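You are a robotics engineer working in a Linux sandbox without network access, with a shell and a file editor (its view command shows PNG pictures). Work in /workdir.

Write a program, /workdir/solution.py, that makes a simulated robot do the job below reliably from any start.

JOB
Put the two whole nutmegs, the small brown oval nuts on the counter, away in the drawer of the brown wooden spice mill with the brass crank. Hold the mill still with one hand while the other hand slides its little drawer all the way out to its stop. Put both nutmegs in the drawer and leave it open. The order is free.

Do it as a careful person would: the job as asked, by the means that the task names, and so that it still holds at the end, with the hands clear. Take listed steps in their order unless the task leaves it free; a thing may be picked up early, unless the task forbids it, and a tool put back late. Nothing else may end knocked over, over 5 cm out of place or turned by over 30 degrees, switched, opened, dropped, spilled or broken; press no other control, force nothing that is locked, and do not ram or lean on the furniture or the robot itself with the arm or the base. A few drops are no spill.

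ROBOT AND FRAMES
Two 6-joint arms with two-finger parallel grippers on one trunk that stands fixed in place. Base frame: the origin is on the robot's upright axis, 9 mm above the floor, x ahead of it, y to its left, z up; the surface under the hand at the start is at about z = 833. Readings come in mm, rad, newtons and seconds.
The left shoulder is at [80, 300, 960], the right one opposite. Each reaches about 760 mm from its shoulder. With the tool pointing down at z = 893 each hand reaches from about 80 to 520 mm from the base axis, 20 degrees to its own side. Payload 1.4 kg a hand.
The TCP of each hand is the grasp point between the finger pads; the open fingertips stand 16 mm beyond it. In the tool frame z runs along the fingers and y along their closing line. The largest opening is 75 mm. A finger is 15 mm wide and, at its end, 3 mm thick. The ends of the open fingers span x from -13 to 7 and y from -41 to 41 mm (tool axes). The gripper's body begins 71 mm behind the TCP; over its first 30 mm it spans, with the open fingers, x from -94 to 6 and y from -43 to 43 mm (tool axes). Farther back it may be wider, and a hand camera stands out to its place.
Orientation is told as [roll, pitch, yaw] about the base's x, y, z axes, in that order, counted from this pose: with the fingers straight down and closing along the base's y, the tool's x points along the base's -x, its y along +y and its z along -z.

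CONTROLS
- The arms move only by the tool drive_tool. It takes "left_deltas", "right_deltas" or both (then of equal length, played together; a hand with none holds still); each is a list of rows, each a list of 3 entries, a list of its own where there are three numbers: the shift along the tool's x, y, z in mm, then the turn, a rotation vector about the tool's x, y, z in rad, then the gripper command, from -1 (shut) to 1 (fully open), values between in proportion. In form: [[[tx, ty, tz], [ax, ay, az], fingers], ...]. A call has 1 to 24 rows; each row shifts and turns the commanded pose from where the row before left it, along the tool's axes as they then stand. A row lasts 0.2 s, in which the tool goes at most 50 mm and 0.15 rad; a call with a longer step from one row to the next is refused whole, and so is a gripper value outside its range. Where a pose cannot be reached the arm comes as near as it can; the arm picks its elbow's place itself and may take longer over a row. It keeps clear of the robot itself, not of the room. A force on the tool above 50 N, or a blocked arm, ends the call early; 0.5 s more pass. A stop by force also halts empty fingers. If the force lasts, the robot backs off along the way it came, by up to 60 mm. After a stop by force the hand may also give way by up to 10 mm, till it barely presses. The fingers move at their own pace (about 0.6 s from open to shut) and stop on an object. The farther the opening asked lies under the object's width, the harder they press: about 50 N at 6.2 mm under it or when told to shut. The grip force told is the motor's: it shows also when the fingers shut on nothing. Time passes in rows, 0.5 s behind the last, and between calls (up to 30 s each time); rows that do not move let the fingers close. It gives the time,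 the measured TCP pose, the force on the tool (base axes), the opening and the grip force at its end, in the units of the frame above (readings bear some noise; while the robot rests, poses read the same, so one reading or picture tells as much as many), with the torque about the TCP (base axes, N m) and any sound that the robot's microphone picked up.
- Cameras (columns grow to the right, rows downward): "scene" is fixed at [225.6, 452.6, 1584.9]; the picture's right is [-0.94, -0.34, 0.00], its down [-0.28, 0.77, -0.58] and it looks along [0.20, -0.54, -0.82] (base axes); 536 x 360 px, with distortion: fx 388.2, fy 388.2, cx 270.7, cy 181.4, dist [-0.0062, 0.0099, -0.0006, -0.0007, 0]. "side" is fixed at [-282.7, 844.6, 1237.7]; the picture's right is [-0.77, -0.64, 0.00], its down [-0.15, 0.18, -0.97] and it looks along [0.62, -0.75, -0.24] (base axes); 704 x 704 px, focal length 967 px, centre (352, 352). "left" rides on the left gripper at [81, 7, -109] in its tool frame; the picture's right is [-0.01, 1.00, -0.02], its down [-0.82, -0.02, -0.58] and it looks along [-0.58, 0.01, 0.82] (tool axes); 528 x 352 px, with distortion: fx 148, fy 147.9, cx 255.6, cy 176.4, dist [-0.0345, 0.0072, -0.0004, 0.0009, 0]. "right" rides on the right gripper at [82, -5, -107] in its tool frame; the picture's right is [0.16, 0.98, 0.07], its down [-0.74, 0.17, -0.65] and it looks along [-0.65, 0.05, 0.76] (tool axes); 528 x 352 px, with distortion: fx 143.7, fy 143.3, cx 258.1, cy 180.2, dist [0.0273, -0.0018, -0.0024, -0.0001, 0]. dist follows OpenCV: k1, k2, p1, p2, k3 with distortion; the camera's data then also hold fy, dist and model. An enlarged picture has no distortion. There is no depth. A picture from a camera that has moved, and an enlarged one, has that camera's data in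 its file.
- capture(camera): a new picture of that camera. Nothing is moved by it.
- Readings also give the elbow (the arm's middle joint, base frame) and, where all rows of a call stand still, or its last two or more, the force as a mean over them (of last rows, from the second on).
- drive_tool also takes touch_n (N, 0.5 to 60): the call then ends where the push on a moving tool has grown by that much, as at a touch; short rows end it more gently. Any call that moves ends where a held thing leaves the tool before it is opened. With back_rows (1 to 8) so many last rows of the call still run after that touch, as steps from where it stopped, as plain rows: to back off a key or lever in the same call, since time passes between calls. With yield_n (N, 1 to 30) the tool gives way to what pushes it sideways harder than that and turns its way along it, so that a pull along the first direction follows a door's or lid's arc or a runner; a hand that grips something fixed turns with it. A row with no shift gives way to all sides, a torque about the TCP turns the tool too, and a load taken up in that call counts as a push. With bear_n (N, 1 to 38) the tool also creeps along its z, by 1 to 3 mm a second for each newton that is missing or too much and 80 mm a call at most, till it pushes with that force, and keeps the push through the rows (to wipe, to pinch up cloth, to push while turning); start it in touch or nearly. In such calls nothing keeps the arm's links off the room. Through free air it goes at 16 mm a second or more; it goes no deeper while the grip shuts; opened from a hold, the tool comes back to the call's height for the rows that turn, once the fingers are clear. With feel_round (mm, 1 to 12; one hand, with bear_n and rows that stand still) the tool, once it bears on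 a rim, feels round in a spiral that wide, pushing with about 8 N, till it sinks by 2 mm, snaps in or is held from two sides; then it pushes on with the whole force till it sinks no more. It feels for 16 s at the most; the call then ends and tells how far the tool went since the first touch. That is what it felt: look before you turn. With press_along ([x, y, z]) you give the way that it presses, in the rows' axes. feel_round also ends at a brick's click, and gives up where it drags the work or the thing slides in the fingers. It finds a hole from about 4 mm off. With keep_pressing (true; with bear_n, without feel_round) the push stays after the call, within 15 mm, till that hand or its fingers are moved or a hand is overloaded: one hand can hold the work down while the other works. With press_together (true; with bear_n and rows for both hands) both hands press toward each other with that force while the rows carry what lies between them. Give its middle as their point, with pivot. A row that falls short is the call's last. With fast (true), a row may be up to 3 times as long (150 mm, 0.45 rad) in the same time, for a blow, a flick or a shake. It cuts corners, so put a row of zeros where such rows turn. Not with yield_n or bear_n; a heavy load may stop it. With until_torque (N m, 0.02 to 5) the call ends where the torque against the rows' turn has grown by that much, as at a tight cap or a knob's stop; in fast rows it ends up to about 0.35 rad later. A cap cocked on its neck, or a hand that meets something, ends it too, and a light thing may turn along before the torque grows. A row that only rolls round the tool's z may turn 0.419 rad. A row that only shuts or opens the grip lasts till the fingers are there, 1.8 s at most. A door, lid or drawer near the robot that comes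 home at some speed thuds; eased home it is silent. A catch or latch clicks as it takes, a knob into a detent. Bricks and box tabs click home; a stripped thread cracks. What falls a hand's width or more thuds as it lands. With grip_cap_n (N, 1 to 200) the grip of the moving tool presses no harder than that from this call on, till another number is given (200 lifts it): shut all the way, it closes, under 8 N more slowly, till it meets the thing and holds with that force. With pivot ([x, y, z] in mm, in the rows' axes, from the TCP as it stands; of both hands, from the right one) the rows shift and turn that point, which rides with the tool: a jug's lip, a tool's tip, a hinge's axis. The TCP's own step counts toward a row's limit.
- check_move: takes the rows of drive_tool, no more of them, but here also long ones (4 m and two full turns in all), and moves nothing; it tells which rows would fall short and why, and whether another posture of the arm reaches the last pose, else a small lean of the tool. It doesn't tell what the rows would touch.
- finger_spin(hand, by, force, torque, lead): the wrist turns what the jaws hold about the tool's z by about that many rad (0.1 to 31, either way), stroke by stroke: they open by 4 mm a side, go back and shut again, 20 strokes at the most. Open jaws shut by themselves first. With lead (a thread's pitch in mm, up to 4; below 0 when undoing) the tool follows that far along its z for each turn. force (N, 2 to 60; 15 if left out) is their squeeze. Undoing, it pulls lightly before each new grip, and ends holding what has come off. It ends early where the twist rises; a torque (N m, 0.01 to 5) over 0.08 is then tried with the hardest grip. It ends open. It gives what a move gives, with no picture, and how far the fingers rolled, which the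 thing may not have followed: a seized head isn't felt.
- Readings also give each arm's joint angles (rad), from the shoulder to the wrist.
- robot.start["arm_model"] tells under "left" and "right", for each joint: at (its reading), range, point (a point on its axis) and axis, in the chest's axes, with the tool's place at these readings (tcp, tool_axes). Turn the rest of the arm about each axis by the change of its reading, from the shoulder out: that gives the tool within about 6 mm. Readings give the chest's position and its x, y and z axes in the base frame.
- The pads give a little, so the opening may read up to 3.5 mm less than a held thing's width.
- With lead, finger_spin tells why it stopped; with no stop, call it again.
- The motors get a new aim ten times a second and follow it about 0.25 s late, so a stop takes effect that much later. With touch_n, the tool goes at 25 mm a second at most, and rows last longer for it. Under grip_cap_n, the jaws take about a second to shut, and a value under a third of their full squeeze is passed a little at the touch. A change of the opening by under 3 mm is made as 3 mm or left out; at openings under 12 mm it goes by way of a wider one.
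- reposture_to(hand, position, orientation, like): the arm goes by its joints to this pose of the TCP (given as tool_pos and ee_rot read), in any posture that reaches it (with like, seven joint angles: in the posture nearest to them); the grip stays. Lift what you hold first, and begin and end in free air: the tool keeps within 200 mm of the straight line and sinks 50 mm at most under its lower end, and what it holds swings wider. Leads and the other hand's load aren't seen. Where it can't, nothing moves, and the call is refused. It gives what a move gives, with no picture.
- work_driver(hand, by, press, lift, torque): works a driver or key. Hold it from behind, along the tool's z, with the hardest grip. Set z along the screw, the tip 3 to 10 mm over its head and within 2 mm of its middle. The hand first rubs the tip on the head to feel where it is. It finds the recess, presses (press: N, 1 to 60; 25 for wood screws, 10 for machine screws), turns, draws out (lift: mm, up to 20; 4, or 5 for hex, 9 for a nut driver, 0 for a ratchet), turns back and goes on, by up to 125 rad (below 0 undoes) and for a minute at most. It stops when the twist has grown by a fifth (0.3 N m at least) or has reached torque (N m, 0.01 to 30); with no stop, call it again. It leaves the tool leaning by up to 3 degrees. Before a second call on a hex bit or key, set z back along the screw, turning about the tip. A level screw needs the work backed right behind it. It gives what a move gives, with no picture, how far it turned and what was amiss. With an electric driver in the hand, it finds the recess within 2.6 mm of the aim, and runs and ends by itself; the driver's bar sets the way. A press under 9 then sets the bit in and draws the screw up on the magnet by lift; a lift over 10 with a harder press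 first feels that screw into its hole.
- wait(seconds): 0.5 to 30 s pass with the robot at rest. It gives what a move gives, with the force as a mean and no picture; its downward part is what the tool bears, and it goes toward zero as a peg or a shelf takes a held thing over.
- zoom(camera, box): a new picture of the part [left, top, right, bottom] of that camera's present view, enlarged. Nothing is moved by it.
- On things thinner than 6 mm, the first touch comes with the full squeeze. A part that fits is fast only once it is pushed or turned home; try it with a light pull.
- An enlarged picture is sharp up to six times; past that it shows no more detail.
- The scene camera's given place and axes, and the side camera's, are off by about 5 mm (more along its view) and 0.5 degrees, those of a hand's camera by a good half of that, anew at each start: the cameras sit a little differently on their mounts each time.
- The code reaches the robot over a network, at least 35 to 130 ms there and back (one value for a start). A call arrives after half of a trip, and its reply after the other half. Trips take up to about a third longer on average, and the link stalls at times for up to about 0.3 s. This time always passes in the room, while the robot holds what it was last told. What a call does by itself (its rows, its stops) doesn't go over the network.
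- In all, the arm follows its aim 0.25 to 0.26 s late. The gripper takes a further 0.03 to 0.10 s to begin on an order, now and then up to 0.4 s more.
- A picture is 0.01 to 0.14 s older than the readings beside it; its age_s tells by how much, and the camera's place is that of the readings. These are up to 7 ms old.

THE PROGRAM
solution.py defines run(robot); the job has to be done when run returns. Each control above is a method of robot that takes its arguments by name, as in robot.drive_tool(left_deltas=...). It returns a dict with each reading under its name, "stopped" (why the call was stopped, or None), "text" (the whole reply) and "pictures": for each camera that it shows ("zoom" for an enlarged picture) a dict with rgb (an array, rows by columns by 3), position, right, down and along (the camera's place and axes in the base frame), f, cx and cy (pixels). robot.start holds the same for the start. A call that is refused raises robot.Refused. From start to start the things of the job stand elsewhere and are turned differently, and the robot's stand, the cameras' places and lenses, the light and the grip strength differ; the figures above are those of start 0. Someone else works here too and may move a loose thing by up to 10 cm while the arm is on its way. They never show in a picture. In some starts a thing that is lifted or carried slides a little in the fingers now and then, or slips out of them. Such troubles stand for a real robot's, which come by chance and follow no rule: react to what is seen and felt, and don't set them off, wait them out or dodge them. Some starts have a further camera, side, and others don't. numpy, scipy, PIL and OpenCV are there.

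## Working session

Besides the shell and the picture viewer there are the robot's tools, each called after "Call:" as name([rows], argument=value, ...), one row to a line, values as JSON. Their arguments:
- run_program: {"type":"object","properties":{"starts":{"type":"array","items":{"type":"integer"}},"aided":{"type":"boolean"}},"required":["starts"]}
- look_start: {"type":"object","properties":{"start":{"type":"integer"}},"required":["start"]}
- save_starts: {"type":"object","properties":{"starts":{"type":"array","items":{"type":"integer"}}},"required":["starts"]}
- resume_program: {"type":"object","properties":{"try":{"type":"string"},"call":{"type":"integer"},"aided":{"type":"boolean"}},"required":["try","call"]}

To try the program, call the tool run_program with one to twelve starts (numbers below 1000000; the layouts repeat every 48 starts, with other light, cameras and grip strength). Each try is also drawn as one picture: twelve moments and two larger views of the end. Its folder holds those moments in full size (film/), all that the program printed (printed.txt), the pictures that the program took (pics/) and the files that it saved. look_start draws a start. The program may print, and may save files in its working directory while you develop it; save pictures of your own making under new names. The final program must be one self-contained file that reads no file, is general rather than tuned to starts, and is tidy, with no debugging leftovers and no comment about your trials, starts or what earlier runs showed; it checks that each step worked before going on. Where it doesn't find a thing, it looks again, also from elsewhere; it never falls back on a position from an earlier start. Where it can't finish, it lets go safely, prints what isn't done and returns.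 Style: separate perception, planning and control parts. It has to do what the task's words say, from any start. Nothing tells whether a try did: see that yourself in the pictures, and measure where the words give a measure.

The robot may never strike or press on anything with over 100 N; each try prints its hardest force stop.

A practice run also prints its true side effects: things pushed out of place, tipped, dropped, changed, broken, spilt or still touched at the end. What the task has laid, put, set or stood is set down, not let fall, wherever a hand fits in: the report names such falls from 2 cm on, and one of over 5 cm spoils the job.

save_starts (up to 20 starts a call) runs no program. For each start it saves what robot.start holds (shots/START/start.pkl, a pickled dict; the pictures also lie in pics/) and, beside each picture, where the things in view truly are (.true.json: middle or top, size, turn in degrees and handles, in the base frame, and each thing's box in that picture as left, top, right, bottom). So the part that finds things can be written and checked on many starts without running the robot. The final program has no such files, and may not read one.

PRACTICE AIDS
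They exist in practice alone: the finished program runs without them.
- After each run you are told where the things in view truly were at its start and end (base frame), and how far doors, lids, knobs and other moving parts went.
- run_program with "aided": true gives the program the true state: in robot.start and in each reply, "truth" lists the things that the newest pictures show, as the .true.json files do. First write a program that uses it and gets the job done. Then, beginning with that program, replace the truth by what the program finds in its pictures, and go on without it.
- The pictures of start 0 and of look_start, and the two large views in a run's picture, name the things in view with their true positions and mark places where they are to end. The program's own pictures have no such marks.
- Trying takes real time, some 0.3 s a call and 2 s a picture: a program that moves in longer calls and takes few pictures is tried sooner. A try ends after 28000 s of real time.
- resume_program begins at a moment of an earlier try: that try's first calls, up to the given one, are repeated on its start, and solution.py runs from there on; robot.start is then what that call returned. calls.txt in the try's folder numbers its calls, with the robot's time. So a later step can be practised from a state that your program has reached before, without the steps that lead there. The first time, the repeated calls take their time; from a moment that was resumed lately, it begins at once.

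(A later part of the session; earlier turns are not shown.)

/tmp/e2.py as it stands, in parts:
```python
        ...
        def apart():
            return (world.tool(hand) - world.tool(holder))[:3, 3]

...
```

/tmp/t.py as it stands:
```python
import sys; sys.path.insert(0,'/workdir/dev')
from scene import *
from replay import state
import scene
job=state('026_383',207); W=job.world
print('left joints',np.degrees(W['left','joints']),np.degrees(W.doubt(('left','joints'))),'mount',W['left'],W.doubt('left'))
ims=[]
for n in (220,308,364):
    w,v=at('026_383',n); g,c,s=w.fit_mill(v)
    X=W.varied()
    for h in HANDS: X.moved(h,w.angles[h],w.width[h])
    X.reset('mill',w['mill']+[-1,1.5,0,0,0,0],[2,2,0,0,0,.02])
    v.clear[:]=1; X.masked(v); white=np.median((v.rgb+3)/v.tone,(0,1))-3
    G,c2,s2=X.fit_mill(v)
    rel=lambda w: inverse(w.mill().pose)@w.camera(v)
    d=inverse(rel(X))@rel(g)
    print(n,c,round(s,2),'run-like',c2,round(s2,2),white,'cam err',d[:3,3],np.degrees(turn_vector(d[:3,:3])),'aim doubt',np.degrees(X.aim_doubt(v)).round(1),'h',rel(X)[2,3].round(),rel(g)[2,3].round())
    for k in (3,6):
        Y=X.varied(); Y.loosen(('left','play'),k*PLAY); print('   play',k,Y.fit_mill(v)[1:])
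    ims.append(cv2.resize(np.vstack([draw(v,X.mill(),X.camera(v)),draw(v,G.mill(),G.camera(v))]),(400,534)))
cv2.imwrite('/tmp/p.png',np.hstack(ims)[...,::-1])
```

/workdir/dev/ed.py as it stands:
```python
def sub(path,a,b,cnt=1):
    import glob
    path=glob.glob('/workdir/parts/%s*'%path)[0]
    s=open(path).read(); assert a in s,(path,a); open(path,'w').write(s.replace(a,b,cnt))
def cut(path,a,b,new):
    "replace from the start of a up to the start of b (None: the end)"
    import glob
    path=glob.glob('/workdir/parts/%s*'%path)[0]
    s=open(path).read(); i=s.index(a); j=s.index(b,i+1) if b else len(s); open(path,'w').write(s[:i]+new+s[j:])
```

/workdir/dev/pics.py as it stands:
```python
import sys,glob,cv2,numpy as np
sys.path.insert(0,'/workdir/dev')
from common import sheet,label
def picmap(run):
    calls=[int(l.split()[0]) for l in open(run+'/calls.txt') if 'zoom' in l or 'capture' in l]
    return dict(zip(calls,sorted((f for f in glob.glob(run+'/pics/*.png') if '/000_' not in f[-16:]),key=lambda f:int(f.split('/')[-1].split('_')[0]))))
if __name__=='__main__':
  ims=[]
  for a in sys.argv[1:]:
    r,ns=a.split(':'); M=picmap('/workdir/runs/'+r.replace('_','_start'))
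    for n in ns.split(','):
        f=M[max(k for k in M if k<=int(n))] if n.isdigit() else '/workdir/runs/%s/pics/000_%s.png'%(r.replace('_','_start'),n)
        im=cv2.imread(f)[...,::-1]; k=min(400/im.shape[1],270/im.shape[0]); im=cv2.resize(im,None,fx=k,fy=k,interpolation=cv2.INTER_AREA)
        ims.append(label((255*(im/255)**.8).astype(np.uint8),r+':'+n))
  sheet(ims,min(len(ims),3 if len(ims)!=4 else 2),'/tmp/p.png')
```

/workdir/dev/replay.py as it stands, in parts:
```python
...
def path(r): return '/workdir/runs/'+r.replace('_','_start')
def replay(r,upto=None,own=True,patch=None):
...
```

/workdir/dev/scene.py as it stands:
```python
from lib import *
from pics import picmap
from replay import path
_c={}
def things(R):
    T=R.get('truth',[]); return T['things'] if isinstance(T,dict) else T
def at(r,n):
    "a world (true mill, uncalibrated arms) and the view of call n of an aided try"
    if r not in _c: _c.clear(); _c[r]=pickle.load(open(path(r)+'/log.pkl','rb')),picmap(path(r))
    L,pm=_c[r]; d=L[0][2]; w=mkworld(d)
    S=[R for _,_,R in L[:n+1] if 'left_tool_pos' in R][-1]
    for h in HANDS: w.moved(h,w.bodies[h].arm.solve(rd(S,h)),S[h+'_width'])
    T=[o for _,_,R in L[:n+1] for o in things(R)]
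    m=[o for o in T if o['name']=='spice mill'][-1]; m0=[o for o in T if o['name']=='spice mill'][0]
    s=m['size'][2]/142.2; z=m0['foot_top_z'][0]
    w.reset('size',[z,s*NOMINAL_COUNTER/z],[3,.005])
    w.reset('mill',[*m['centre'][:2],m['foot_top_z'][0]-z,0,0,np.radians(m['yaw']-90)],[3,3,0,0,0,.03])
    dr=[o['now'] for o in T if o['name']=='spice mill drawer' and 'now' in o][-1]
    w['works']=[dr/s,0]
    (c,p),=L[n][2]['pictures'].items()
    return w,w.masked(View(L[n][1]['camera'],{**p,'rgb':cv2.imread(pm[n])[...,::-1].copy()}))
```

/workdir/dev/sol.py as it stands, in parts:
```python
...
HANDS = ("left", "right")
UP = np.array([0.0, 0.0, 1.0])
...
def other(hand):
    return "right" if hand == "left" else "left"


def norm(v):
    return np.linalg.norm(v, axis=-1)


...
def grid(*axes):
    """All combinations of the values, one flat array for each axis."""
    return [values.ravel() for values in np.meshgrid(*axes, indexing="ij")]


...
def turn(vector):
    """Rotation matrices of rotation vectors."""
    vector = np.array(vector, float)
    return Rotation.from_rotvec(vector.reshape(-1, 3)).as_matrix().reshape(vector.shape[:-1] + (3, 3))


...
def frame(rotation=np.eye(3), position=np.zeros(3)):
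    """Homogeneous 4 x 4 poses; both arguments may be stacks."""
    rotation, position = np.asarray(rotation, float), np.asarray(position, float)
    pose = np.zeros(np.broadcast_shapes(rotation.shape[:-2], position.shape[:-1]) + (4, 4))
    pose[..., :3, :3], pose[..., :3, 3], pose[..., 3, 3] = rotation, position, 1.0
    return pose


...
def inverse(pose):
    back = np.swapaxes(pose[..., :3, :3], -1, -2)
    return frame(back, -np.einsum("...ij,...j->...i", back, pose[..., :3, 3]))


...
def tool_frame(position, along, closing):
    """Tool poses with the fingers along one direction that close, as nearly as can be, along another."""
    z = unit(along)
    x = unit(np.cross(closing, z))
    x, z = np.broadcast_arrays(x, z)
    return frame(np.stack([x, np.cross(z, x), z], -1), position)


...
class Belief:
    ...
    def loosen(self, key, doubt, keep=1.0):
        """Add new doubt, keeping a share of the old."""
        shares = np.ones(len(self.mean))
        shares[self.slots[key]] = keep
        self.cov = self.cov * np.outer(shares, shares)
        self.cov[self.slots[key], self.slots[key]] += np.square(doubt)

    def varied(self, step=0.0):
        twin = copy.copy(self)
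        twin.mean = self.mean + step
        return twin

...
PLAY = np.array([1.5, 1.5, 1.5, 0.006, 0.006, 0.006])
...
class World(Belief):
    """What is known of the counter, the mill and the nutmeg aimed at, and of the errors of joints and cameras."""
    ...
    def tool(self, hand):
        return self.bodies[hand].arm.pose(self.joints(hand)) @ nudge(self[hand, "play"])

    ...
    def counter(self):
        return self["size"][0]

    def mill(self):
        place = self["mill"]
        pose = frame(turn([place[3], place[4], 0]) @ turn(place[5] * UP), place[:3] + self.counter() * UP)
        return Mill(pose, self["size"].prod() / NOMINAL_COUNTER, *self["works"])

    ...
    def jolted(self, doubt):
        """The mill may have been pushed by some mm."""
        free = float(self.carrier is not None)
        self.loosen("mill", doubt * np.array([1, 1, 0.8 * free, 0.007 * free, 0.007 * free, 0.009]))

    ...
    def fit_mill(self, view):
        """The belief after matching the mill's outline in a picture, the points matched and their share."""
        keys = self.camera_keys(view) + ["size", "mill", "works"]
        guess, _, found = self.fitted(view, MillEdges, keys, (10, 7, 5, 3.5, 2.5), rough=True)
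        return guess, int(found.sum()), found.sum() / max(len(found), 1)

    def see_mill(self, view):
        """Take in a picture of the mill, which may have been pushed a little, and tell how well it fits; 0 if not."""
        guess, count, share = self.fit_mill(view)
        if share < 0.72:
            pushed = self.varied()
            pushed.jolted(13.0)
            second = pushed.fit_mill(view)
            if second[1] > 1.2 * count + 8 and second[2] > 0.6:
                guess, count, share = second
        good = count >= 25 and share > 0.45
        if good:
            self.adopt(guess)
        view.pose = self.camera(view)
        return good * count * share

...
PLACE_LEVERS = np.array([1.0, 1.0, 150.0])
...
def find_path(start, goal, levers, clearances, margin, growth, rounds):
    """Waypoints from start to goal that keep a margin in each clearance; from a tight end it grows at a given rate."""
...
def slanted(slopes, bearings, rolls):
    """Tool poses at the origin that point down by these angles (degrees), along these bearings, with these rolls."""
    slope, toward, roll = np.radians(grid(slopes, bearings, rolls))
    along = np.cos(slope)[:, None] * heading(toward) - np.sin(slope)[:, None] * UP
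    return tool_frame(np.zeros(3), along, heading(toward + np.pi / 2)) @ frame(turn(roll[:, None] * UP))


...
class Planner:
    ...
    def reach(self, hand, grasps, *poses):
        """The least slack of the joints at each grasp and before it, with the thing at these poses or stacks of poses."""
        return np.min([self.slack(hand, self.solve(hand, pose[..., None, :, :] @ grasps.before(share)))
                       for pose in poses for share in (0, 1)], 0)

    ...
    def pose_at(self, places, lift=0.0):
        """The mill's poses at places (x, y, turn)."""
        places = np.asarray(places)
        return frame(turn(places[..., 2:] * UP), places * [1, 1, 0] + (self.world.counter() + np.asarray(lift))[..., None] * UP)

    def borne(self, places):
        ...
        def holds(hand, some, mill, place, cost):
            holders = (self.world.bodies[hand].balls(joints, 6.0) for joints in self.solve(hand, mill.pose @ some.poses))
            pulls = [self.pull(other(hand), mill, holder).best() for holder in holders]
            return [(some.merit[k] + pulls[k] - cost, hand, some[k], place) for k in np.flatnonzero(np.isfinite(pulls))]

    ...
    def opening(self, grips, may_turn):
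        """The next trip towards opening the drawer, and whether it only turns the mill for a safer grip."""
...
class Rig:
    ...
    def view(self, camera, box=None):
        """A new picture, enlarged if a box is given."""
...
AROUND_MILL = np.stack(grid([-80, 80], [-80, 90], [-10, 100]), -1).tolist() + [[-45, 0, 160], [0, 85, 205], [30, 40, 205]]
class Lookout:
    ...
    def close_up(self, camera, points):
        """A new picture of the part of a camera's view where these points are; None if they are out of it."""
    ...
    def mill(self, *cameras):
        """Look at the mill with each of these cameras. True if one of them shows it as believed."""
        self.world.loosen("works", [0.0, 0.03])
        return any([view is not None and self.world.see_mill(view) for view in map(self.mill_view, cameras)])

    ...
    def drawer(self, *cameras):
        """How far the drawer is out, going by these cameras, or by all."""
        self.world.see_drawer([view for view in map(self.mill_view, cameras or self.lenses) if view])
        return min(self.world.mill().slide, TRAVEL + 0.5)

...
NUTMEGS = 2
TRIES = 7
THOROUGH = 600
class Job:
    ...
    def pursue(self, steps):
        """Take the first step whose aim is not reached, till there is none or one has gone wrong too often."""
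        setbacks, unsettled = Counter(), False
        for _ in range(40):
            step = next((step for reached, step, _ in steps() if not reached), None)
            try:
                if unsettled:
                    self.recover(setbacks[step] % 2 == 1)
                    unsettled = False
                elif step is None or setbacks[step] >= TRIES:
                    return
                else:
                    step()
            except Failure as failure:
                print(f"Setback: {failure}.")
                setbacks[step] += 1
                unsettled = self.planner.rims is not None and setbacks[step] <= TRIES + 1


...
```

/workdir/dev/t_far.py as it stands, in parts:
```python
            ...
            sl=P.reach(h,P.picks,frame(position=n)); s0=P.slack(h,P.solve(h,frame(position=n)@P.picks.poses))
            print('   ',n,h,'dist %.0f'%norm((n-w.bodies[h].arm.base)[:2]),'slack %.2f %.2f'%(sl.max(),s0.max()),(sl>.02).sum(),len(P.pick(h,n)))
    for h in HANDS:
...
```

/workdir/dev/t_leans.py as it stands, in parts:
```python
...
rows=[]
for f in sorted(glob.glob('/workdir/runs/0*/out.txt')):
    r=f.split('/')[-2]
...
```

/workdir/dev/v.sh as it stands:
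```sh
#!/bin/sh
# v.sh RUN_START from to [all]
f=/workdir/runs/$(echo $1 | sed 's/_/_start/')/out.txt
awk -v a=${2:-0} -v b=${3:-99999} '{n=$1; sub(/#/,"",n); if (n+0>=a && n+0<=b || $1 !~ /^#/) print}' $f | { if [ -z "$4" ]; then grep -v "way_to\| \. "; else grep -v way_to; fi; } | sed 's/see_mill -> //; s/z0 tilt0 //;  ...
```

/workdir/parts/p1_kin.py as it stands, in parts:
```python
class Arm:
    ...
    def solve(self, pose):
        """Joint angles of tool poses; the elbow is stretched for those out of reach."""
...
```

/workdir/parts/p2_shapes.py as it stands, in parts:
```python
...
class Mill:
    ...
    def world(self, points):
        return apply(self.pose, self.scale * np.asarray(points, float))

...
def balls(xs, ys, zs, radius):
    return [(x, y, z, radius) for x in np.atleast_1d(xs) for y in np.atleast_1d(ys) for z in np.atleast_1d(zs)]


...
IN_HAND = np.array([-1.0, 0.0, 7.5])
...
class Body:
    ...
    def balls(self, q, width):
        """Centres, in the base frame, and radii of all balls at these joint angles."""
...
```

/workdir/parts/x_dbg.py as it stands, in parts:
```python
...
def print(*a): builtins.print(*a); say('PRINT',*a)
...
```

```bash
cd /workdir && for f in runs/02[3-6]_*/out.txt; do echo "$(grep -c 'see_mill -> \(left\|right\) NO' $f) $f"; done | sort -rn | head -12 | awk '{printf "%s %s; ",$1,$2}' | sed 's/runs\///g; s/\/out.txt//g'; echo; cd dev; cat > t_bent.py <<'EOF'
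from lib import *
from replay import replay
def patch(S):
    g=S.World.see_mill; fit=S._fm
    def h(s,v):
        pre=s.varied(); r=g(s,v)
        if v.camera in HANDS:
            _,c,sh=fit(pre,v)
            if sh<0.72:
                b=pre.varied(); b.loosen((v.camera,'joints'),np.full(6,0.02)); b.loosen((v.camera,'play'),2*PLAY)
                G,c2,s2=fit(b,v); rel=lambda w: (inverse(w.mill().pose)@w.tool(v.camera))[:3,3]
                N[0]+=1
                if c2>1.2*c+8 and s2>0.6: print(R,S.SPY.r.k,v.camera,'%d/%.2f kept %.0f bent %d/%.2f'%(c,sh,r,c2,s2),'tool moves',rel(G)-rel(pre),'vs kept',rel(s)-rel(pre),'dist %.0f'%norm(rel(G)))
        return r
    S.World.see_mill=h; S.print=lambda *a:None
for R in sys.argv[1:]:
    N=[0]; replay(R,patch=patch); print(R,'tried',N)
EOF
(timeout 560 python t_bent.py 023_253 024_352 025_364 026_376 > /tmp/a.txt 2>&1 &) ; timeout 560 python t_bent.py 026_375 024_356 025_370 026_373 > /tmp/b.txt 2>&1; sleep 15; cat /tmp/a.txt /tmp/b.txt | cut -c1-170
```

```text
29 023_start253; 13 026_start383; 9 026_start374; 7 024_start355; 6 026_start380; 6 024_start353; 6 023_start246; 6 023_start244; 5 026_start376; 5 025_start371; 5 025_start362; 5 024_start345; 
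```

```bash
cd /workdir/dev; pgrep -fa t_bent; cat /tmp/a.txt /tmp/b.txt; (timeout 500 python -u t_bent.py 023_253 026_374 024_355 > /tmp/a.txt 2>&1 &) ; time timeout 500 python -u t_bent.py 026_380 024_353 023_246 > /tmp/b.txt 2>&1; sleep 40; cat /tmp/a.txt /tmp/b.txt | cut -c1-170
```

```text
023_253 tried [32]
026_374 tried [7]
diverged at 151: wait None for zoom scene
026_380 tried [8]
024_353 73 left 34/0.53 kept 39 bent 51/0.77 tool moves [-9.  -1.   1.9] vs kept [-11.9  -5.6   0.3] dist 89
024_353 83 left 37/0.47 kept 60 bent 57/0.66 tool moves [-6.6  8.1  1.7] vs kept [-8.7 -7.8  0.2] dist 116
diverged at 126: wait None for zoom right
024_353 tried [8]
diverged at 144: wait None for capture left
023_246 tried [7]
real	4m19.363s
user	4m14.461s
sys	0m1.384s
```

```bash
cd /workdir && cat > /tmp/e.py <<'EOF'
import sys; sys.path.insert(0,'/workdir/dev')
from ed import *
cut('p4','    def see_mill(self, view):','        good = count >= 25','''    def second_thoughts(self, camera):
        """Wider beliefs (mill pushed, arm bent), each with the gain in points and the share that its fit has to reach."""
        pushed, bent = self.varied(), self.varied()
        pushed.jolted(13.0)
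        yield pushed, 1.2, 0.6
        if camera in HANDS:
            bent.loosen((camera, "joints"), np.full(6, 0.02))
            bent.loosen((camera, "play"), 2 * PLAY)
            yield bent, 1.5, 0.8

    def see_mill(self, view):
        """Take in a picture of the mill and tell how well it fits; 0 if it does not."""
        guess, count, share = self.fit_mill(view)
        for wider, gain, least in self.second_thoughts(view.camera):
            if share < 0.72:
                second = wider.fit_mill(view)
                if second[1] > gain * count + 8 and second[2] > least:
                    guess, count, share = second
''')
sub('p9b','TRIES = 7','TRIES = 9'); sub('p9b','for _ in range(40):','for _ in range(60):')
EOF
python /tmp/e.py; cd dev; sed -i 's/^    for k in (3,6):/    Y=X.varied(); print("   see_mill",Y.see_mill(v),np.degrees(Y["left","joints"]))\n    for k in ():/' /tmp/t.py; python /tmp/t.py | grep see_mill; cat t_leans.py
```

```text
   see_mill 60.35714285714286 [-0.87 -1.81  1.84 -0.71  0.16 -1.4 ]
   see_mill 107.21367521367522 [-1.02 -1.51  1.67 -1.18 -0.59 -0.96]
   see_mill 122.18939393939394 [-0.83 -1.49  1.61 -1.22 -0.17 -0.64]
"each lift of the mill: grip lean, width, squeeze, size, outcome"
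import glob,re,pickle,numpy as np,os
from scipy.spatial.transform import Rotation
rows=[]
for f in sorted(glob.glob('/workdir/runs/0*/out.txt')):
    r=f.split('/')[-2]
    if int(r[:3])<16 or not os.path.exists(f[:-7]+'log.pkl'): continue
    L=open(f).read().split('\n'); log=None; cur=None
    for i,l in enumerate(L):
        m=re.search(r'approach (\w+) merit (\S+) z\[(.*?)\] y\[(.*?)\]',l)
        if m and 'take_mill' in L[i-1]: cur=dict(r=r,h=m[1],lifts=0,slip='')
        if cur and 'lift_mill' in l:
            if not cur['lifts']:
                log=log or pickle.load(open(f[:-7]+'log.pkl','rb')); n=int(l.split()[0][1:]); h=cur['h']
                R=[R for nm,k,R in log[:n+1] if nm=='drive_tool'][-1]
                A=Rotation.from_euler('xyz',R[h+'_ee_rot']).as_matrix()*[-1,1,-1]
                cur.update(n=n,lean=np.degrees(np.arctan2(-A[2,0],-A[2,2])),w=R[h+'_width'],g=R[h+'_grip_force'],s=R[h+'_tool_pos'][2]/955,t=R['t']); rows.append(cur)
            cur['lifts']+=1
        if cur and 'PRINT' in l and ('left the tool' in l or 'mill slipped' in l): cur['slip']='SLIP@'+l.split()[0]
        if 'release_mill' in l: cur=None
for c in sorted(rows,key=lambda c:c['lean']): print('%s#%d %.0f w%.1f g%.0f s%.2f x%d %s'%(c['r'].replace('_start','_'),c['n'],c['lean'],c['w'],c['g'],c['s'],c['lifts'],c['slip']),end=' | ')
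```

```bash
cd /workdir/dev; sed -i '$d' t_leans.py; cat >> t_leans.py <<'EOF'
print(len(rows))
for c in sorted(rows,key=lambda c:c['r']):
    if any(d['slip'] for d in rows if d['r']==c['r']): print('%s#%d %.0f w%.1f g%.0f s%.2f x%d %s'%(c['r'].replace('_start','_'),c['n'],c['lean'],c['w'],c['g'],c['s'],c['lifts'],c['slip']))
for key,bins in (('lean',[-60,0,20,32,42,52,70]),('g',[0,40,45,50,55,99])):
    print(key,[(a,sum(bool(c['slip']) for c in rows if a<=c[key]<b),sum(a<=c[key]<b for c in rows)) for a,b in zip(bins,bins[1:])])
EOF
python t_leans.py; cd ..; dev/v.sh 026_383 45 58 all | cut -c1-130 | grep -v "scene\|side\| mm "; grep "see_mill -> right" runs/026_start383/out.txt | sed -n 8,14p | cut -c1-140
```

```text
124
016_110#40 40 w5.3 g57 s1.18 x1 SLIP@#42
016_110#83 40 w5.5 g57 s1.18 x2 
016_115#37 57 w6.8 g60 s1.14 x2 SLIP@#161
016_99#44 37 w4.8 g53 s1.16 x1 SLIP@#59
016_99#101 27 w5.4 g53 s1.16 x1 
016_99#256 26 w5.1 g53 s1.16 x1 
016_99#364 56 w7.1 g53 s1.15 x1 
018_143#41 43 w5.4 g53 s1.14 x2 SLIP@#144
020_184#44 58 w8.2 g59 s1.16 x1 
020_184#90 47 w6.2 g59 s1.16 x1 SLIP@#104
020_184#142 38 w5.5 g60 s1.16 x2 
020_184#322 60 w7.8 g59 s1.16 x1 
023_307#49 57 w7.2 g60 s1.14 x1 SLIP@#52
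023_307#93 57 w7.5 g60 s1.14 x2 
024_339#48 45 w5.9 g53 s1.17 x2 
024_339#244 37 w4.9 g53 s1.16 x1 SLIP@#254
024_339#287 39 w5.3 g53 s1.16 x1 
025_370#47 40 w5.0 g55 s1.02 x2 SLIP@#156
025_370#258 29 w5.0 g54 s1.01 x1 SLIP@#271
025_370#304 29 w5.0 g55 s1.02 x1 
026_376#50 48 w5.5 g59 s1.16 x1 SLIP@#63
026_376#105 38 w5.7 g59 s1.16 x3 
026_383#47 38 w5.5 g54 s1.14 x1 SLIP@#58
026_383#97 43 w5.2 g53 s1.14 x1 SLIP@#110
026_383#147 53 w6.0 g52 s1.14 x1 
026_383#280 61 w7.0 g53 s1.14 x1 
026_383#374 18 w5.5 g53 s1.14 x1 
026_383#414 61 w7.0 g53 s1.14 x1 
026_383#455 13 w3.6 g52 s1.14 x1 
026_383#496 52 w5.7 g53 s1.14 x1 SLIP@#509
026_383#552 52 w6.0 g53 s1.14 x1 SLIP@#554
026_383#600 49 w6.2 g53 s1.14 x1 
lean [(-60, 0, np.int64(1)), (0, 0, np.int64(6)), (20, 1, np.int64(12)), (32, 5, np.int64(30)), (42, 4, np.int64(31)), (52, 4, np.int64(44))]
g [(0, 0, 0), (40, 0, 0), (45, 0, 2), (50, 8, 64), (55, 6, 58)]
 #45  r n1 t70 [525.8 -483.7 1092] F [-7.3 2.2 -4.9] w 26.0 0 
 #46  r n3 t71 [524.4 -484.9 1091.7] F [-1.5 0.4 -0.4] w 5.5 53 
 #47 right 167/0.92 @535,-524,66 [2.7 1.9 -0.1] yaw-1 
 #47 carry_mill 
 #47 lift_mill 
 #48  r n22 t76 [529.2 -485.2 1098.2] F [1 -0.4 -10.4] w 5.2 53 
 #49  r n6 t78 [526.1 -483.8 1122] F [-11.5 3.9 -21.6] w 5.2 52 
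 #50  r n1 t79 [525.4 -484.2 1120.6] F [-3.1 1.4 -14.3] w 5.2 53 
 #51 right 164/0.91 z29 tilt1 @536,-520,66 [3.4 -1.7 6.7] yaw-1 (foot 969 tilt 2) 
 #54  r n5 t81 [526.7 -482.9 1120.6] F [4.4 -1.6 -8.1] w 5.2 53 
 #55 right 166/0.91 z24 tilt1 @536,-522,66 [4.2 2.8 2] (foot 970 tilt 1) 
 #58 ! r n9 t84 [506.6 -469 1237.9] F [0.2 0.3 1.8] w 0.0 40 stopped in row 8 (right hand): the held thing left the tool; the comm
#58 PRINT Setback: stopped in row 8 (right hand): the held thing left the tool; the commanded pose is now the measured one.
#58 recover 
  #47 see_mill -> right ok 167/0.92 z0 tilt0 slide -0.0 @535,-524,66 ERR [ 2.7  1.9 -0.1] yaw-1 (foot 949 tilt 0) s0.996 
    #51 see_mill -> right ok 164/0.91 z29 tilt1 slide -0.0 @536,-520,66 ERR [ 3.4 -1.7  6.7] yaw-1 (foot 969 tilt 2) s0.996 
    #55 see_mill -> right ok 166/0.91 z24 tilt1 slide -0.0 @536,-522,66 ERR [4.2 2.8 2. ] yaw-0 (foot 970 tilt 1) s0.996 
 #65 see_mill -> right ok 148/0.94 z0 tilt0 slide 0.0 ERR [3.6 1.1 0.4] yaw-0 (foot 949 tilt 0) s0.996 drawer 0/73 crank 0/360 
  #69 see_mill -> right ok 122/0.97 z0 tilt0 slide 0.0 ERR [4.3 3.3 0.4] yaw-0 (foot 949 tilt 0) s0.996 drawer 0/73 crank 0/360 
 #74 see_mill -> right NO 20/0.56 21/0.51  
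  #81 see_mill -> right NO 20/0.56 21/0.54  
```

```bash
cd /workdir && cp -r parts old/parts_026b && cat > dev/lint.py <<'EOF'
import ast,re,glob,collections
src=''.join(open(f).read() for f in sorted(glob.glob('/workdir/parts/p*.py'))); T=ast.parse(src)
used=collections.Counter()
for n in ast.walk(T):
    if isinstance(n,ast.Name) and isinstance(n.ctx,ast.Load): used[n.id]+=1
    if isinstance(n,ast.Attribute) and isinstance(n.ctx,ast.Load): used[n.attr]+=1
for n in ast.walk(T):
    if isinstance(n,(ast.FunctionDef,ast.ClassDef)) and not used[n.name] and not n.name.startswith('__'): print('unused',n.name)
    if isinstance(n,ast.alias) and not used[n.asname or n.name]: print('unused import',n.name)
    if isinstance(n,ast.Attribute) and isinstance(n.ctx,ast.Store) and not used[n.attr]: print('unused attr',n.attr)
    if isinstance(n,ast.FunctionDef):
        L={m.id for m in ast.walk(n) if isinstance(m,ast.Name) and isinstance(m.ctx,ast.Load)}
        S={m.id for m in ast.walk(n) if isinstance(m,ast.Name) and isinstance(m.ctx,ast.Store)}|{a.arg for a in n.args.args}
        if S-L-{'_','self'}: print('unused local',n.name,S-L-{'_','self'})
for n in T.body:
    if isinstance(n,ast.Assign):
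        for m in ast.walk(n.targets[0]):
            if isinstance(m,ast.Name) and not used[m.id]: print('unused const',m.id)
import builtins
defined={m.id for m in ast.walk(T) if isinstance(m,ast.Name) and not isinstance(m.ctx,ast.Load)}|{m.name for m in ast.walk(T) if isinstance(m,(ast.FunctionDef,ast.ClassDef,ast.ExceptHandler))}|{m.arg for m in ast.walk(T) if isinstance(m,ast.arg)}|{m.asname or m.name for m in ast.walk(T) if isinstance(m,ast.alias)}|set(dir(builtins))
print('undefined',{m.id for m in ast.walk(T) if isinstance(m,ast.Name)}-defined, 'lines',src.count('\n'))
for f in sorted(glob.glob('/workdir/parts/p*.py')):
    for k,l in enumerate(open(f).read().split('\n'),1):
        if len(l)>120: print(f[15:18],k,len(l),l.strip())
EOF
python dev/lint.py
```

```text
unused run
undefined set() lines 2581
p2_ 77 123 """The mill's pose, its size against the nominal one, how far (nominal mm) its drawer is out, and its crank's angle."""
p3_ 219 126 """Places within reach, at the counter's middling height, where a picture shows a block of dark wood on a light ground."""
p4_ 210 122 """Wider beliefs (mill pushed, arm bent), each with the gain in points and the share that its fit has to reach."""
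p5_ 111 127 """What stands in the way: the counter up to its front edge, all on it that was not seen through, and the robot's stand."""
p6_ 57 122 """Tool poses in the axes of a thing, the ways back to where their approaches begin, their merits, and the opening."""
p6_ 121 123 poses = tool_frame(np.zeros(3), np.cos(lean)[:, None] * down + np.sin(lean)[:, None] * tangent, side[:, None] * normal)
p6_ 151 121 flattest = slanted(np.arange(23, 30, 1.0), np.arange(1, 360, 4.0), np.outer([-1, 1], np.arange(36, 55, 3.0)).ravel())
p6_ 179 121 poses = slanted(np.arange(24, 91, 8.0), np.arange(60, 301, 12.0), np.arange(0, 360, 20.0)) @ frame(position=-IN_HAND)
p7_ 45 122 """Room (mm) that an arm has from the clutter, from mill and counter but for its hand, and from the second arm."""
p7_ 79 122 """The least slack of the joints at each grasp and before it, with the thing at these poses or stacks of poses."""
p7_ 166 128 return frame(turn(places[..., 2:] * UP), places * [1, 1, 0] + (self.world.counter() + np.asarray(lift))[..., None] * UP)
p7_ 200 123 path = find_path(start, np.array([*goal[:2], start[2] + change]), PLACE_LEVERS, clearances, 15.0, 0.07, rounds)
p7_ 261 126 """With which of these grips of each hand the mill is to be held, and where, so that the other can pull the drawer."""
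p7_ 263 121 holders = (self.world.bodies[hand].balls(joints, 6.0) for joints in self.solve(hand, mill.pose @ some.poses))
p7_ 274 121 plans = [plan for hand in grips for plan in holds(hand, grips[hand].spread(10, 0.3), self.world.mill(), None, 0)]
p7_ 285 123 plans = [(some.merit[n] - cost[k], hand, some[n], places[k]) for k, _, some in trips for n in range(len(some))]
p7_ 361 129 rated = [(gain[k] + sum(self.pick(hand, spots[k]).best() for hand in hands), spots[k]) for k in np.argsort(-promise)[:6]]
p7_ 365 125 """The nutmeg that the drawer would come out over, the hand to take it aside, and the spot; None if there is none."""
p7_ 385 125 room = np.minimum(room, (cdist(centres.reshape(-1, 3), self.world.balls(other(hand))[0]).reshape(9, -1)).min(1) - 80)
p7_ 399 160 score = (9 * (self.slack(hand, joints) > 0.12) + 2 * shown[:, :5].mean(1) + shown[:, 5:].mean(1) + 1.5 * unit(sight)[:, 2] - ramp(norm(sight), 330, 200)
p8_ 101 133 commands = np.vstack([self.command[hand], np.clip(commands, arm.low + [0.02, 0.02, 0.2, 0.02, 0.02, 0.02], arm.high - 0.02)])
p9a 3 122 AROUND_MILL = np.stack(grid([-80, 80], [-80, 90], [-10, 100]), -1).tolist() + [[-45, 0, 160], [0, 85, 205], [30, 40, 205]]
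p9a 32 125 return self.close_up(camera, np.vstack([mill.world(AROUND_MILL + [[mill.slide + 95, side, 20] for side in (-50, 50)])
p9a 118 122 """A camera's whole view, placed by the mill where that shows; the map is made from those that are well placed."""
```

```bash
cd /workdir && cat > /tmp/e.py <<'EOF'
import sys; sys.path.insert(0,'/workdir/dev')
from ed import *
sub('p2',"The mill's pose, its size against the nominal one, how far (nominal mm) its drawer is out, and its crank's angle.","The mill's pose, its size against the nominal one, its drawer's slide (nominal mm) and its crank's angle.")
sub('p3',"Places within reach, at the counter's middling height, where a picture shows a block of dark wood on a light ground.","Places within reach, on a counter of middling height, where a picture shows dark wood on a light ground.")
sub('p4',"Wider beliefs (mill pushed, arm bent), each with the gain in points and the share that its fit has to reach.","Wider beliefs (mill pushed, arm bent), each with the gain in points and the share that its fit needs.")
sub('p5',"What stands in the way: the counter up to its front edge, all on it that was not seen through, and the robot's stand.","What is in the way: the counter up to its front edge, all on it that was not seen through, the robot's stand.")
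sub('p6',"Tool poses in the axes of a thing, the ways back to where their approaches begin, their merits, and the opening.","Tool poses in a thing's axes, the ways back to where their approaches begin, their merits, and the opening.")
sub('p6',"""    poses = tool_frame(np.zeros(3), np.cos(lean)[:, None] * down + np.sin(lean)[:, None] * tangent, side[:, None] * normal)
""","""    along = np.cos(lean)[:, None] * down + np.sin(lean)[:, None] * tangent
    poses = tool_frame(np.zeros(3), along, side[:, None] * normal)
""")
sub('p6',"""    flattest = slanted(np.arange(23, 30, 1.0), np.arange(1, 360, 4.0), np.outer([-1, 1], np.arange(36, 55, 3.0)).ravel())
""","""    half_rolled = np.outer([-1, 1], np.arange(36, 55, 3.0)).ravel()
    flattest = slanted(np.arange(23, 30, 1.0), np.arange(1, 360, 4.0), half_rolled)
""")
sub('p6',"""np.arange(0, 360, 20.0)) @ frame(position=-IN_HAND)
""","""np.arange(0, 360, 20.0))
    poses = poses @ frame(position=-IN_HAND)
""")
sub('p7',"Room (mm) that an arm has from the clutter, from mill and counter but for its hand, and from the second arm.","An arm's room (mm) from the clutter, from mill and counter but for its hand, and from the second arm.")
sub('p7',"The least slack of the joints at each grasp and before it, with the thing at these poses or stacks of poses.","The joints' least slack at each grasp and before it, with the thing at these poses or stacks of poses.")
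sub('p7',"""        places = np.asarray(places)
        return frame(turn(places[..., 2:] * UP), places * [1, 1, 0] + (self.world.counter() + np.asarray(lift))[..., None] * UP)
""","""        places, height = np.asarray(places), self.world.counter() + np.asarray(lift)
        return frame(turn(places[..., 2:] * UP), places * [1, 1, 0] + height[..., None] * UP)
""")
sub('p7',"""            path = find_path(start, np.array([*goal[:2], start[2] + change]), PLACE_LEVERS, clearances, 15.0, 0.07, rounds)
""","""            end = np.array([*goal[:2], start[2] + change])
            path = find_path(start, end, PLACE_LEVERS, clearances, 15.0, 0.07, rounds)
""")
sub('p7',"With which of these grips of each hand the mill is to be held, and where, so that the other can pull the drawer.","With which of these grips the mill is to be held, and where, so that the other hand can pull the drawer.")
sub('p7',"""            holders = (self.world.bodies[hand].balls(joints, 6.0) for joints in self.solve(hand, mill.pose @ some.poses))
""","""            postures = self.solve(hand, mill.pose @ some.poses)
            holders = (self.world.bodies[hand].balls(joints, 6.0) for joints in postures)
""")
sub('p7',"""        plans = [plan for hand in grips for plan in holds(""","""        plans = [plan for hand in grips
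                 for plan in holds(""")
sub('p7',"""some[n], places[k]) for k, _, some in trips""","""some[n], places[k])
                     for k, _, some in trips""")
sub('p7',"""spots[k]) for k in np.argsort(-promise)[:6]]""","""spots[k])
                 for k in np.argsort(-promise)[:6]]""")
sub('p7',"The nutmeg that the drawer would come out over, the hand to take it aside, and the spot; None if there is none.","A nutmeg that the drawer would come out over, if any, with the hand to take it aside and the spot.")
sub('p7',"""        room = np.minimum(room, (cdist(centres.reshape(-1, 3), self.world.balls(other(hand))[0]).reshape(9, -1)).min(1) - 80)
""","""        apart = cdist(centres.reshape(-1, 3), self.world.balls(other(hand))[0])
        room = np.minimum(room, apart.reshape(9, -1).min(1) - 80)
""")
sub('p7',""" + shown[:, 5:].mean(1) + 1.5 * unit""",""" + shown[:, 5:].mean(1)
                 + 1.5 * unit""")
sub('p8',"""        commands = np.vstack([self.command[hand], np.clip(commands, arm.low + [0.02, 0.02, 0.2, 0.02, 0.02, 0.02], arm.high - 0.02)])
""","""        commands = np.clip(commands, arm.low + [0.02, 0.02, 0.2, 0.02, 0.02, 0.02], arm.high - 0.02)
        commands = np.vstack([self.command[hand], commands])
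""")
sub('p9a',"""AROUND_MILL = np.stack(grid([-80, 80], [-80, 90], [-10, 100]), -1).tolist() + [[-45, 0, 160], [0, 85, 205], [30, 40, 205]]""",
"""AROUND_MILL = [*product([-80, 80], [-80, 90], [-10, 100]), (-45, 0, 160), (0, 85, 205), (30, 40, 205)]""")
sub('p9a',"""        return self.close_up(camera, np.vstack([mill.world(AROUND_MILL + [[mill.slide + 95, side, 20] for side in (-50, 50)])
                                                for mill in mills or [self.world.mill()]]))
""","""        corners = [mill.world(AROUND_MILL + [(mill.slide + 95, side, 20) for side in (-50, 50)])
                   for mill in mills or [self.world.mill()]]
        return self.close_up(camera, np.vstack(corners))
""")
EOF
python /tmp/e.py; python dev/lint.py; cat parts/p1_kin.py; sed -n 1,172p parts/p2_shapes.py
```

```text
unused run
undefined set() lines 2593
p9a 119 122 """A camera's whole view, placed by the mill where that shows; the map is made from those that are well placed."""

class Arm:
    """Closed-form kinematics of one arm, with its lengths and ranges taken from the robot's model.

    Angles: swing about the upright, shoulder, elbow, wrist pitch, wrist yaw and roll. All are zero
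    with the arm stretched straight up.
    """

    JOINTS = [0, 1, 3, 4, 5, 6]

    def __init__(self, model, chest):
        point = np.array(model["point"])[self.JOINTS] + chest
        axis = unit(np.array(model["axis"])[self.JOINTS])
        tool = frame(np.array(model["tool_axes"]).T, np.array(model["tcp"]) + chest)
        side = axis[1]
        ahead = np.cross(side, UP)
        centre = point[5] + axis[5] * ((point[4] - point[5]) @ axis[5])
        links = np.array([point[2] - point[1], point[3] - point[2], centre - point[3]])
        self.base = np.array([point[0][0], point[0][1], point[1][2]])
        self.offset = (point[1] - point[0]) @ ahead
        self.lengths = norm(links)
        self.centre = apply(inverse(tool), centre)
        pitches = np.arctan2(links @ ahead, links[:, 2])
        across = np.cross(side, unit(links[2]))
        self.sign = np.sign([axis[0][2], 1, 1, 1, axis[4] @ across, axis[5] @ tool[:3, 2]])
        now = np.array([np.arctan2(ahead[1], ahead[0]), pitches[0], wrap(pitches[1] - pitches[0]),
                        wrap(pitches[2] - pitches[1]), -np.arcsin(tool[:3, 2] @ side),
                        np.arctan2(-tool[:3, 1] @ across, tool[:3, 0] @ across)])
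        self.zero = now - self.sign * np.array(model["at"])[self.JOINTS]
        ends = self.zero + self.sign * np.array(model["range"])[self.JOINTS].T
        self.low, self.high = ends.min(0), ends.max(0)
        self.low[2] = max(self.low[2], 0.0)

    def chain(self, q):
        """Shoulder, elbow and wrist points, the wrist link's pose and the tool's pose."""
        q = np.asarray(q, float)
        ahead = heading(q[..., 0])
        pitch = np.cumsum(q[..., 1:4], -1)
        points = [self.base + self.offset * ahead]
        for k in range(3):
            link = np.sin(pitch[..., k, None]) * ahead + np.cos(pitch[..., k, None]) * UP
            points.append(points[-1] + self.lengths[k] * link)
        side = heading(q[..., 0] + np.pi / 2)
        across = np.cross(side, link)
        yaw, roll = q[..., 4, None], q[..., 5, None]
        z = np.cos(yaw) * link - np.sin(yaw) * side
        beside = np.cos(yaw) * side + np.sin(yaw) * link
        x = np.cos(roll) * across + np.sin(roll) * beside
        y = np.cos(roll) * beside - np.sin(roll) * across
        axes = np.stack([x, y, z], -1)
        wrist = frame(np.stack([across, side, link], -1), points[3])
        return np.stack(points[:3], -2), wrist, frame(axes, points[3] - axes @ self.centre)

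    def pose(self, q):
        return self.chain(q)[2]

    def rates(self, q):
        """For each joint, the tool's shift and turn (in its own axes) for each rad."""
        poses = self.pose(q[..., None, :] + 1e-4 * np.eye(7, 6))
        steps = inverse(poses[..., 6:, :, :]) @ poses[..., :6, :, :]
        return steps[..., [0, 1, 2, 2, 0, 1], [3, 3, 3, 1, 2, 0]] / 1e-4

    def solve(self, pose):
        """Joint angles of tool poses; the elbow is stretched for those out of reach."""
        centre = apply(pose, self.centre) - self.base
        swing = np.arctan2(centre[..., 1], centre[..., 0])
        ahead, side = heading(swing), heading(swing + np.pi / 2)
        x, y, z = (pose[..., :3, k] for k in range(3))
        yaw = -np.arcsin(np.clip(np.sum(z * side, -1), -1, 1))
        pitch = np.arctan2(np.sum(z * ahead, -1), z[..., 2])
        upper, fore, last = self.lengths
        out = norm(centre[..., :2]) - self.offset - last * np.sin(pitch)
        rise = centre[..., 2] - last * np.cos(pitch)
        bend = (out ** 2 + rise ** 2 - upper ** 2 - fore ** 2) / (2 * upper * fore)
        elbow = np.arccos(np.clip(bend, -1, 1))
        shoulder = np.arctan2(out, rise) - np.arctan2(fore * np.sin(elbow), upper + fore * np.cos(elbow))
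        across = np.cos(pitch)[..., None] * ahead - np.sin(pitch)[..., None] * UP
        roll = np.arctan2(-np.sum(y * across, -1), np.sum(x * across, -1))
        return np.stack([swing, shoulder, elbow, wrap(pitch - shoulder - elbow), yaw, roll], -1)

    def slack(self, q):
        """How far (rad) joint angles stay from their limits, a stretched elbow and a wrist right over the base."""
        out = self.offset + np.sin(np.cumsum(q[..., 1:4], -1)) @ self.lengths
        return np.min([np.minimum(q - self.low, self.high - q).min(-1), 0.4 * (q[..., 2] - 0.25), (out - 50) / 300], 0)


# ----------------------------------------------------------------------------------------------
# Shapes of the mill and of the robot
# ----------------------------------------------------------------------------------------------

@dataclass
class Block:
    """A box with rounded edges."""
    low: tuple
    high: tuple
    edge: float = 1.0

    def corners(self):
        ends = np.array([np.add(self.low, self.edge), np.subtract(self.high, self.edge)])
        return np.array([[x, y, z] for x in ends[:, 0] for y in ends[:, 1] for z in ends[:, 2]])

    def distance(self, points):
        beyond = np.maximum(np.subtract(self.low, points), np.subtract(points, self.high)) + self.edge
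        return norm(np.maximum(beyond, 0)) + np.minimum(beyond.max(-1), 0) - self.edge


@dataclass
class Cone:
    """A cut cone with rounded edges that runs from its foot along one of the axes."""
    foot: tuple
    axis: int
    length: float
    radii: tuple
    edge: float = 1.0

    def corners(self):
        ring = np.roll(heading(np.arange(32) * np.pi / 16), self.axis + 1, -1)
        ends = (self.edge, self.length - self.edge)
        return np.concatenate([self.foot + np.eye(3)[self.axis] * end + (radius - self.edge) * ring
                               for end, radius in zip(ends, self.radii)])

    def distance(self, points):
        local = np.roll(np.subtract(points, self.foot), -self.axis - 1, -1)
        slope = (self.radii[1] - self.radii[0]) / self.length
        radius = self.radii[0] + slope * np.clip(local[..., 2], 0, self.length)
        beyond = np.stack([(norm(local[..., :2]) - radius) / np.hypot(1, slope),
                           np.maximum(-local[..., 2], local[..., 2] - self.length)], -1)
        return norm(np.maximum(beyond, 0)) + np.minimum(beyond.max(-1), 0)


# The mill at its nominal size, in its own axes: x out along the drawer, z up from its foot.
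MILL = {
    "plinth": Block((-60, -60, 0), (60, 60, 9), 3.1),
    "case": Block((-50.7, -50.7, 6), (50.7, 50.7, 82)),
    "lid": Block((-55.4, -55.4, 79), (55.4, 55.4, 88), 3.5),
    "hopper": Cone((0, 0, 88), 2, 37.8, (22.3, 42.3), 0.7),
    "post": Block((-45.4, -2.7, 120), (-40.4, 2.7, 141.3)),
    "bar": Block((-45.4, -2.7, 136.7), (0, 2.7, 141.3)),
    "hub": Cone((0, 0, 144), 2, 12.3, (11, 11), 1.5),
    "crank": Block((-6, 0, 149.4), (6, 65, 155.6), 1.5),
    "handle": Cone((0, 65, 155.6), 2, 34.4, (10.9, 12.8), 2.0),
    "front": Block((49, -41, 10), (55.4, 41, 50.2), 1.5),
    "tray": Block((-32, -37, 11), (50, 37, 46)),
    "stem": Cone((54, 0, 30.3), 0, 15, (4.7, 4.7), 0.5),
    "knob": Cone((68, 0, 30.3), 0, 9.7, (10, 10), 3.0),
}
HOLLOWS = {"hopper": Cone((0, 0, 100), 2, 76, (27, 67)), "tray": Block((-30, -34, 15), (46, 34, 120))}
TRAVEL = 64.3
HOPPER_SLOPE = np.radians(28)
KNOB = np.array([73.0, 0.0, 30.3])
DRAWER_FLOOR = 16.0
NUTMEG = 9.3
NOMINAL_COUNTER = 843.0
COUNTER_HEIGHTS = (840.0, 885.0, 930.0, 975.0)
DRAWER = ("front", "stem", "knob", "tray")
CRANK = ("crank", "handle")
WOOD = ("plinth", "case", "lid", "handle", "front", "tray")


@dataclass(frozen=True)
class Mill:
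    """The mill's pose, its size against the nominal one, its drawer's slide (nominal mm) and its crank's angle."""
    pose: np.ndarray
    scale: float
    slide: float = 0.0
    crank: float = 0.0

    def world(self, points):
        return apply(self.pose, self.scale * np.asarray(points, float))

    def local(self, points):
        return (points - self.pose[:3, 3]) @ self.pose[:3, :3] / self.scale

    def facings(self):
        """This mill, and the three that differ from it by quarter turns."""
        return [replace(self, pose=self.pose @ frame(turn(k * np.pi / 2 * UP))) for k in range(4)]

    def seat(self, name):
        """The pose of a part in the mill's own axes."""
        if name in CRANK:
            return frame(turn(self.crank * UP))
        return frame(position=[self.slide if name in DRAWER else 0.0, 0.0, 0.0])

    def distance(self, points, skip=()):
        """Distance (mm) of points from the mill; hopper and drawer are hollow."""
        local = self.local(points)
        nearest = Block((-70, -65, 0), (78 + self.slide, 78, 190), 0.0).distance(local)
        close = nearest < 70
        found = np.full(close.sum(), np.inf)
        for name, part in MILL.items():
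            if name not in skip:
                within = apply(inverse(self.seat(name)), local[close])
                solid = part.distance(within)
                if name in HOLLOWS:
                    solid = np.maximum(solid, -HOLLOWS[name].distance(within))
                found = np.minimum(found, solid)
        nearest[close] = found
        return nearest * self.scale

    def bulk(self):
        """Centres, in the axes of its pose, and radii of balls that stand for the mill."""
        spheres = self.scale * np.array(balls([-42, 0, 42], [-42, 0, 42], [18, 66], 24.0) + balls(0, 0, 118, 46.0)
                                        + balls(0, 65, 172, 20.0) + balls(40 + self.slide, [-24, 24], 30, 22.0)
                                        + balls(68 + self.slide, 0, 30, 12.0))
        return spheres[:, :3], spheres[:, 3]


def balls(xs, ys, zs, radius):
    return [(x, y, z, radius) for x in np.atleast_1d(xs) for y in np.atleast_1d(ys) for z in np.atleast_1d(zs)]


# Balls (x, y, z, radius) that fill a finger (y from its pad), the rest of the hand, and the wrist link.
FINGER = np.array(balls([-4, 4], 2, 14, 2.0) + balls([-11, -4, 4], 2.5, 6, 2.5) + balls([-19, -8, 3], 3, -3, 3.0)
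                  + balls([-28, -13, 2], 4.5, -13, 4.5) + balls([-38, -19, 0], 7.5, -24, 6.0)
                  + balls([-55, -37, -19, -2], 10.5, -37, 8.0) + balls([-84, -64, -44, -24, -4], 13.5, -54, 11.0)
                  + balls(3.5, 3, 1.5, 3.0) + balls(2.5, 4, -8, 4.0) + balls(1, 6, -18.5, 5.5))
PALM = np.array(balls([-83, -57, -31, -5], [-32, -11, 11, 32], -75, 13.0) + balls(-82, 0, -96, 16.0)
                + balls(-44, 0, [-105, -135, -165], 31.0) + balls([0, 20, 40, 60], 0, -122, 9.0))
WRIST = np.array(balls([-45, -62], 0, 0, 35.0) + balls(-42, 0, -35, 32.0) + balls(0, [-20, 20], [-74, -48], 34.0))
CAMERA_BALL = 2 * len(FINGER) + len(PALM)
FULL_OPENING = 75.0
FINGERTIP = 16.0
DRAWN_IN = np.array([0.0, -0.45, 1.72, 1.62, 0.0, 0.0])
# The outline of a finger's pad, and where a nutmeg sits between the pads.
PAD = [(-94.0, 0, -60), (-20, 0, 0), (-6, 0, 16), (6, 0, 16), (6, 0, -60)]
IN_HAND = np.array([-1.0, 0.0, 7.5])
# The inner and the outer edge of a finger as its camera sees them.
FINGER_LINES = ([(-2, -0.5, 15), (-14, 0.1, 7), (-32, 1.6, -10), (-50, 3.6, -25)],
                [(6, 3.0, 13), (6, 5.0, 2), (6, 6.7, -9), (6, 13.4, -26), (6, 20.8, -43)])


class Body:
    """The shape of one arm with its hand and camera, as balls."""

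    def __init__(self, arm, camera):
        self.arm = arm
        self.camera = camera
        self.palm = np.vstack([PALM, [*apply(camera, [0, 0, -12]), 12.0]])

    def hand(self, width):
        """Centres, in the tool's axes, and radii of the hand's balls; the fingers come first."""
        finger = FINGER + [0, width / 2, 0, 0]
        both = np.vstack([finger, finger * [1, -1, 1, 1], self.palm])
        return both[:, :3], both[:, 3]

    def balls(self, q, width):
        """Centres, in the base frame, and radii of all balls at these joint angles."""
        joints, wrist, tool = self.arm.chain(q)
        shoulder, elbow, end = (joints[..., k, None, :] for k in range(3))
        side = heading(np.asarray(q)[..., 0, None] + np.pi / 2)
        knuckle = elbow + 58 * np.cross(unit(end - elbow), side) + 14 * unit(end - elbow)
        shares = np.linspace(0, 1, 7)[:-1, None]
        centres, radii = self.hand(width)
        return (np.concatenate([apply(tool, centres), apply(wrist, WRIST[:, :3]), knuckle + shares * (end - knuckle),
                                elbow + shares * (shoulder - elbow)], -2),
                np.concatenate([radii, WRIST[:, 3], [52, 44, 38, 36, 36, 36], [52, 42, 40, 40, 40, 40]]))
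```

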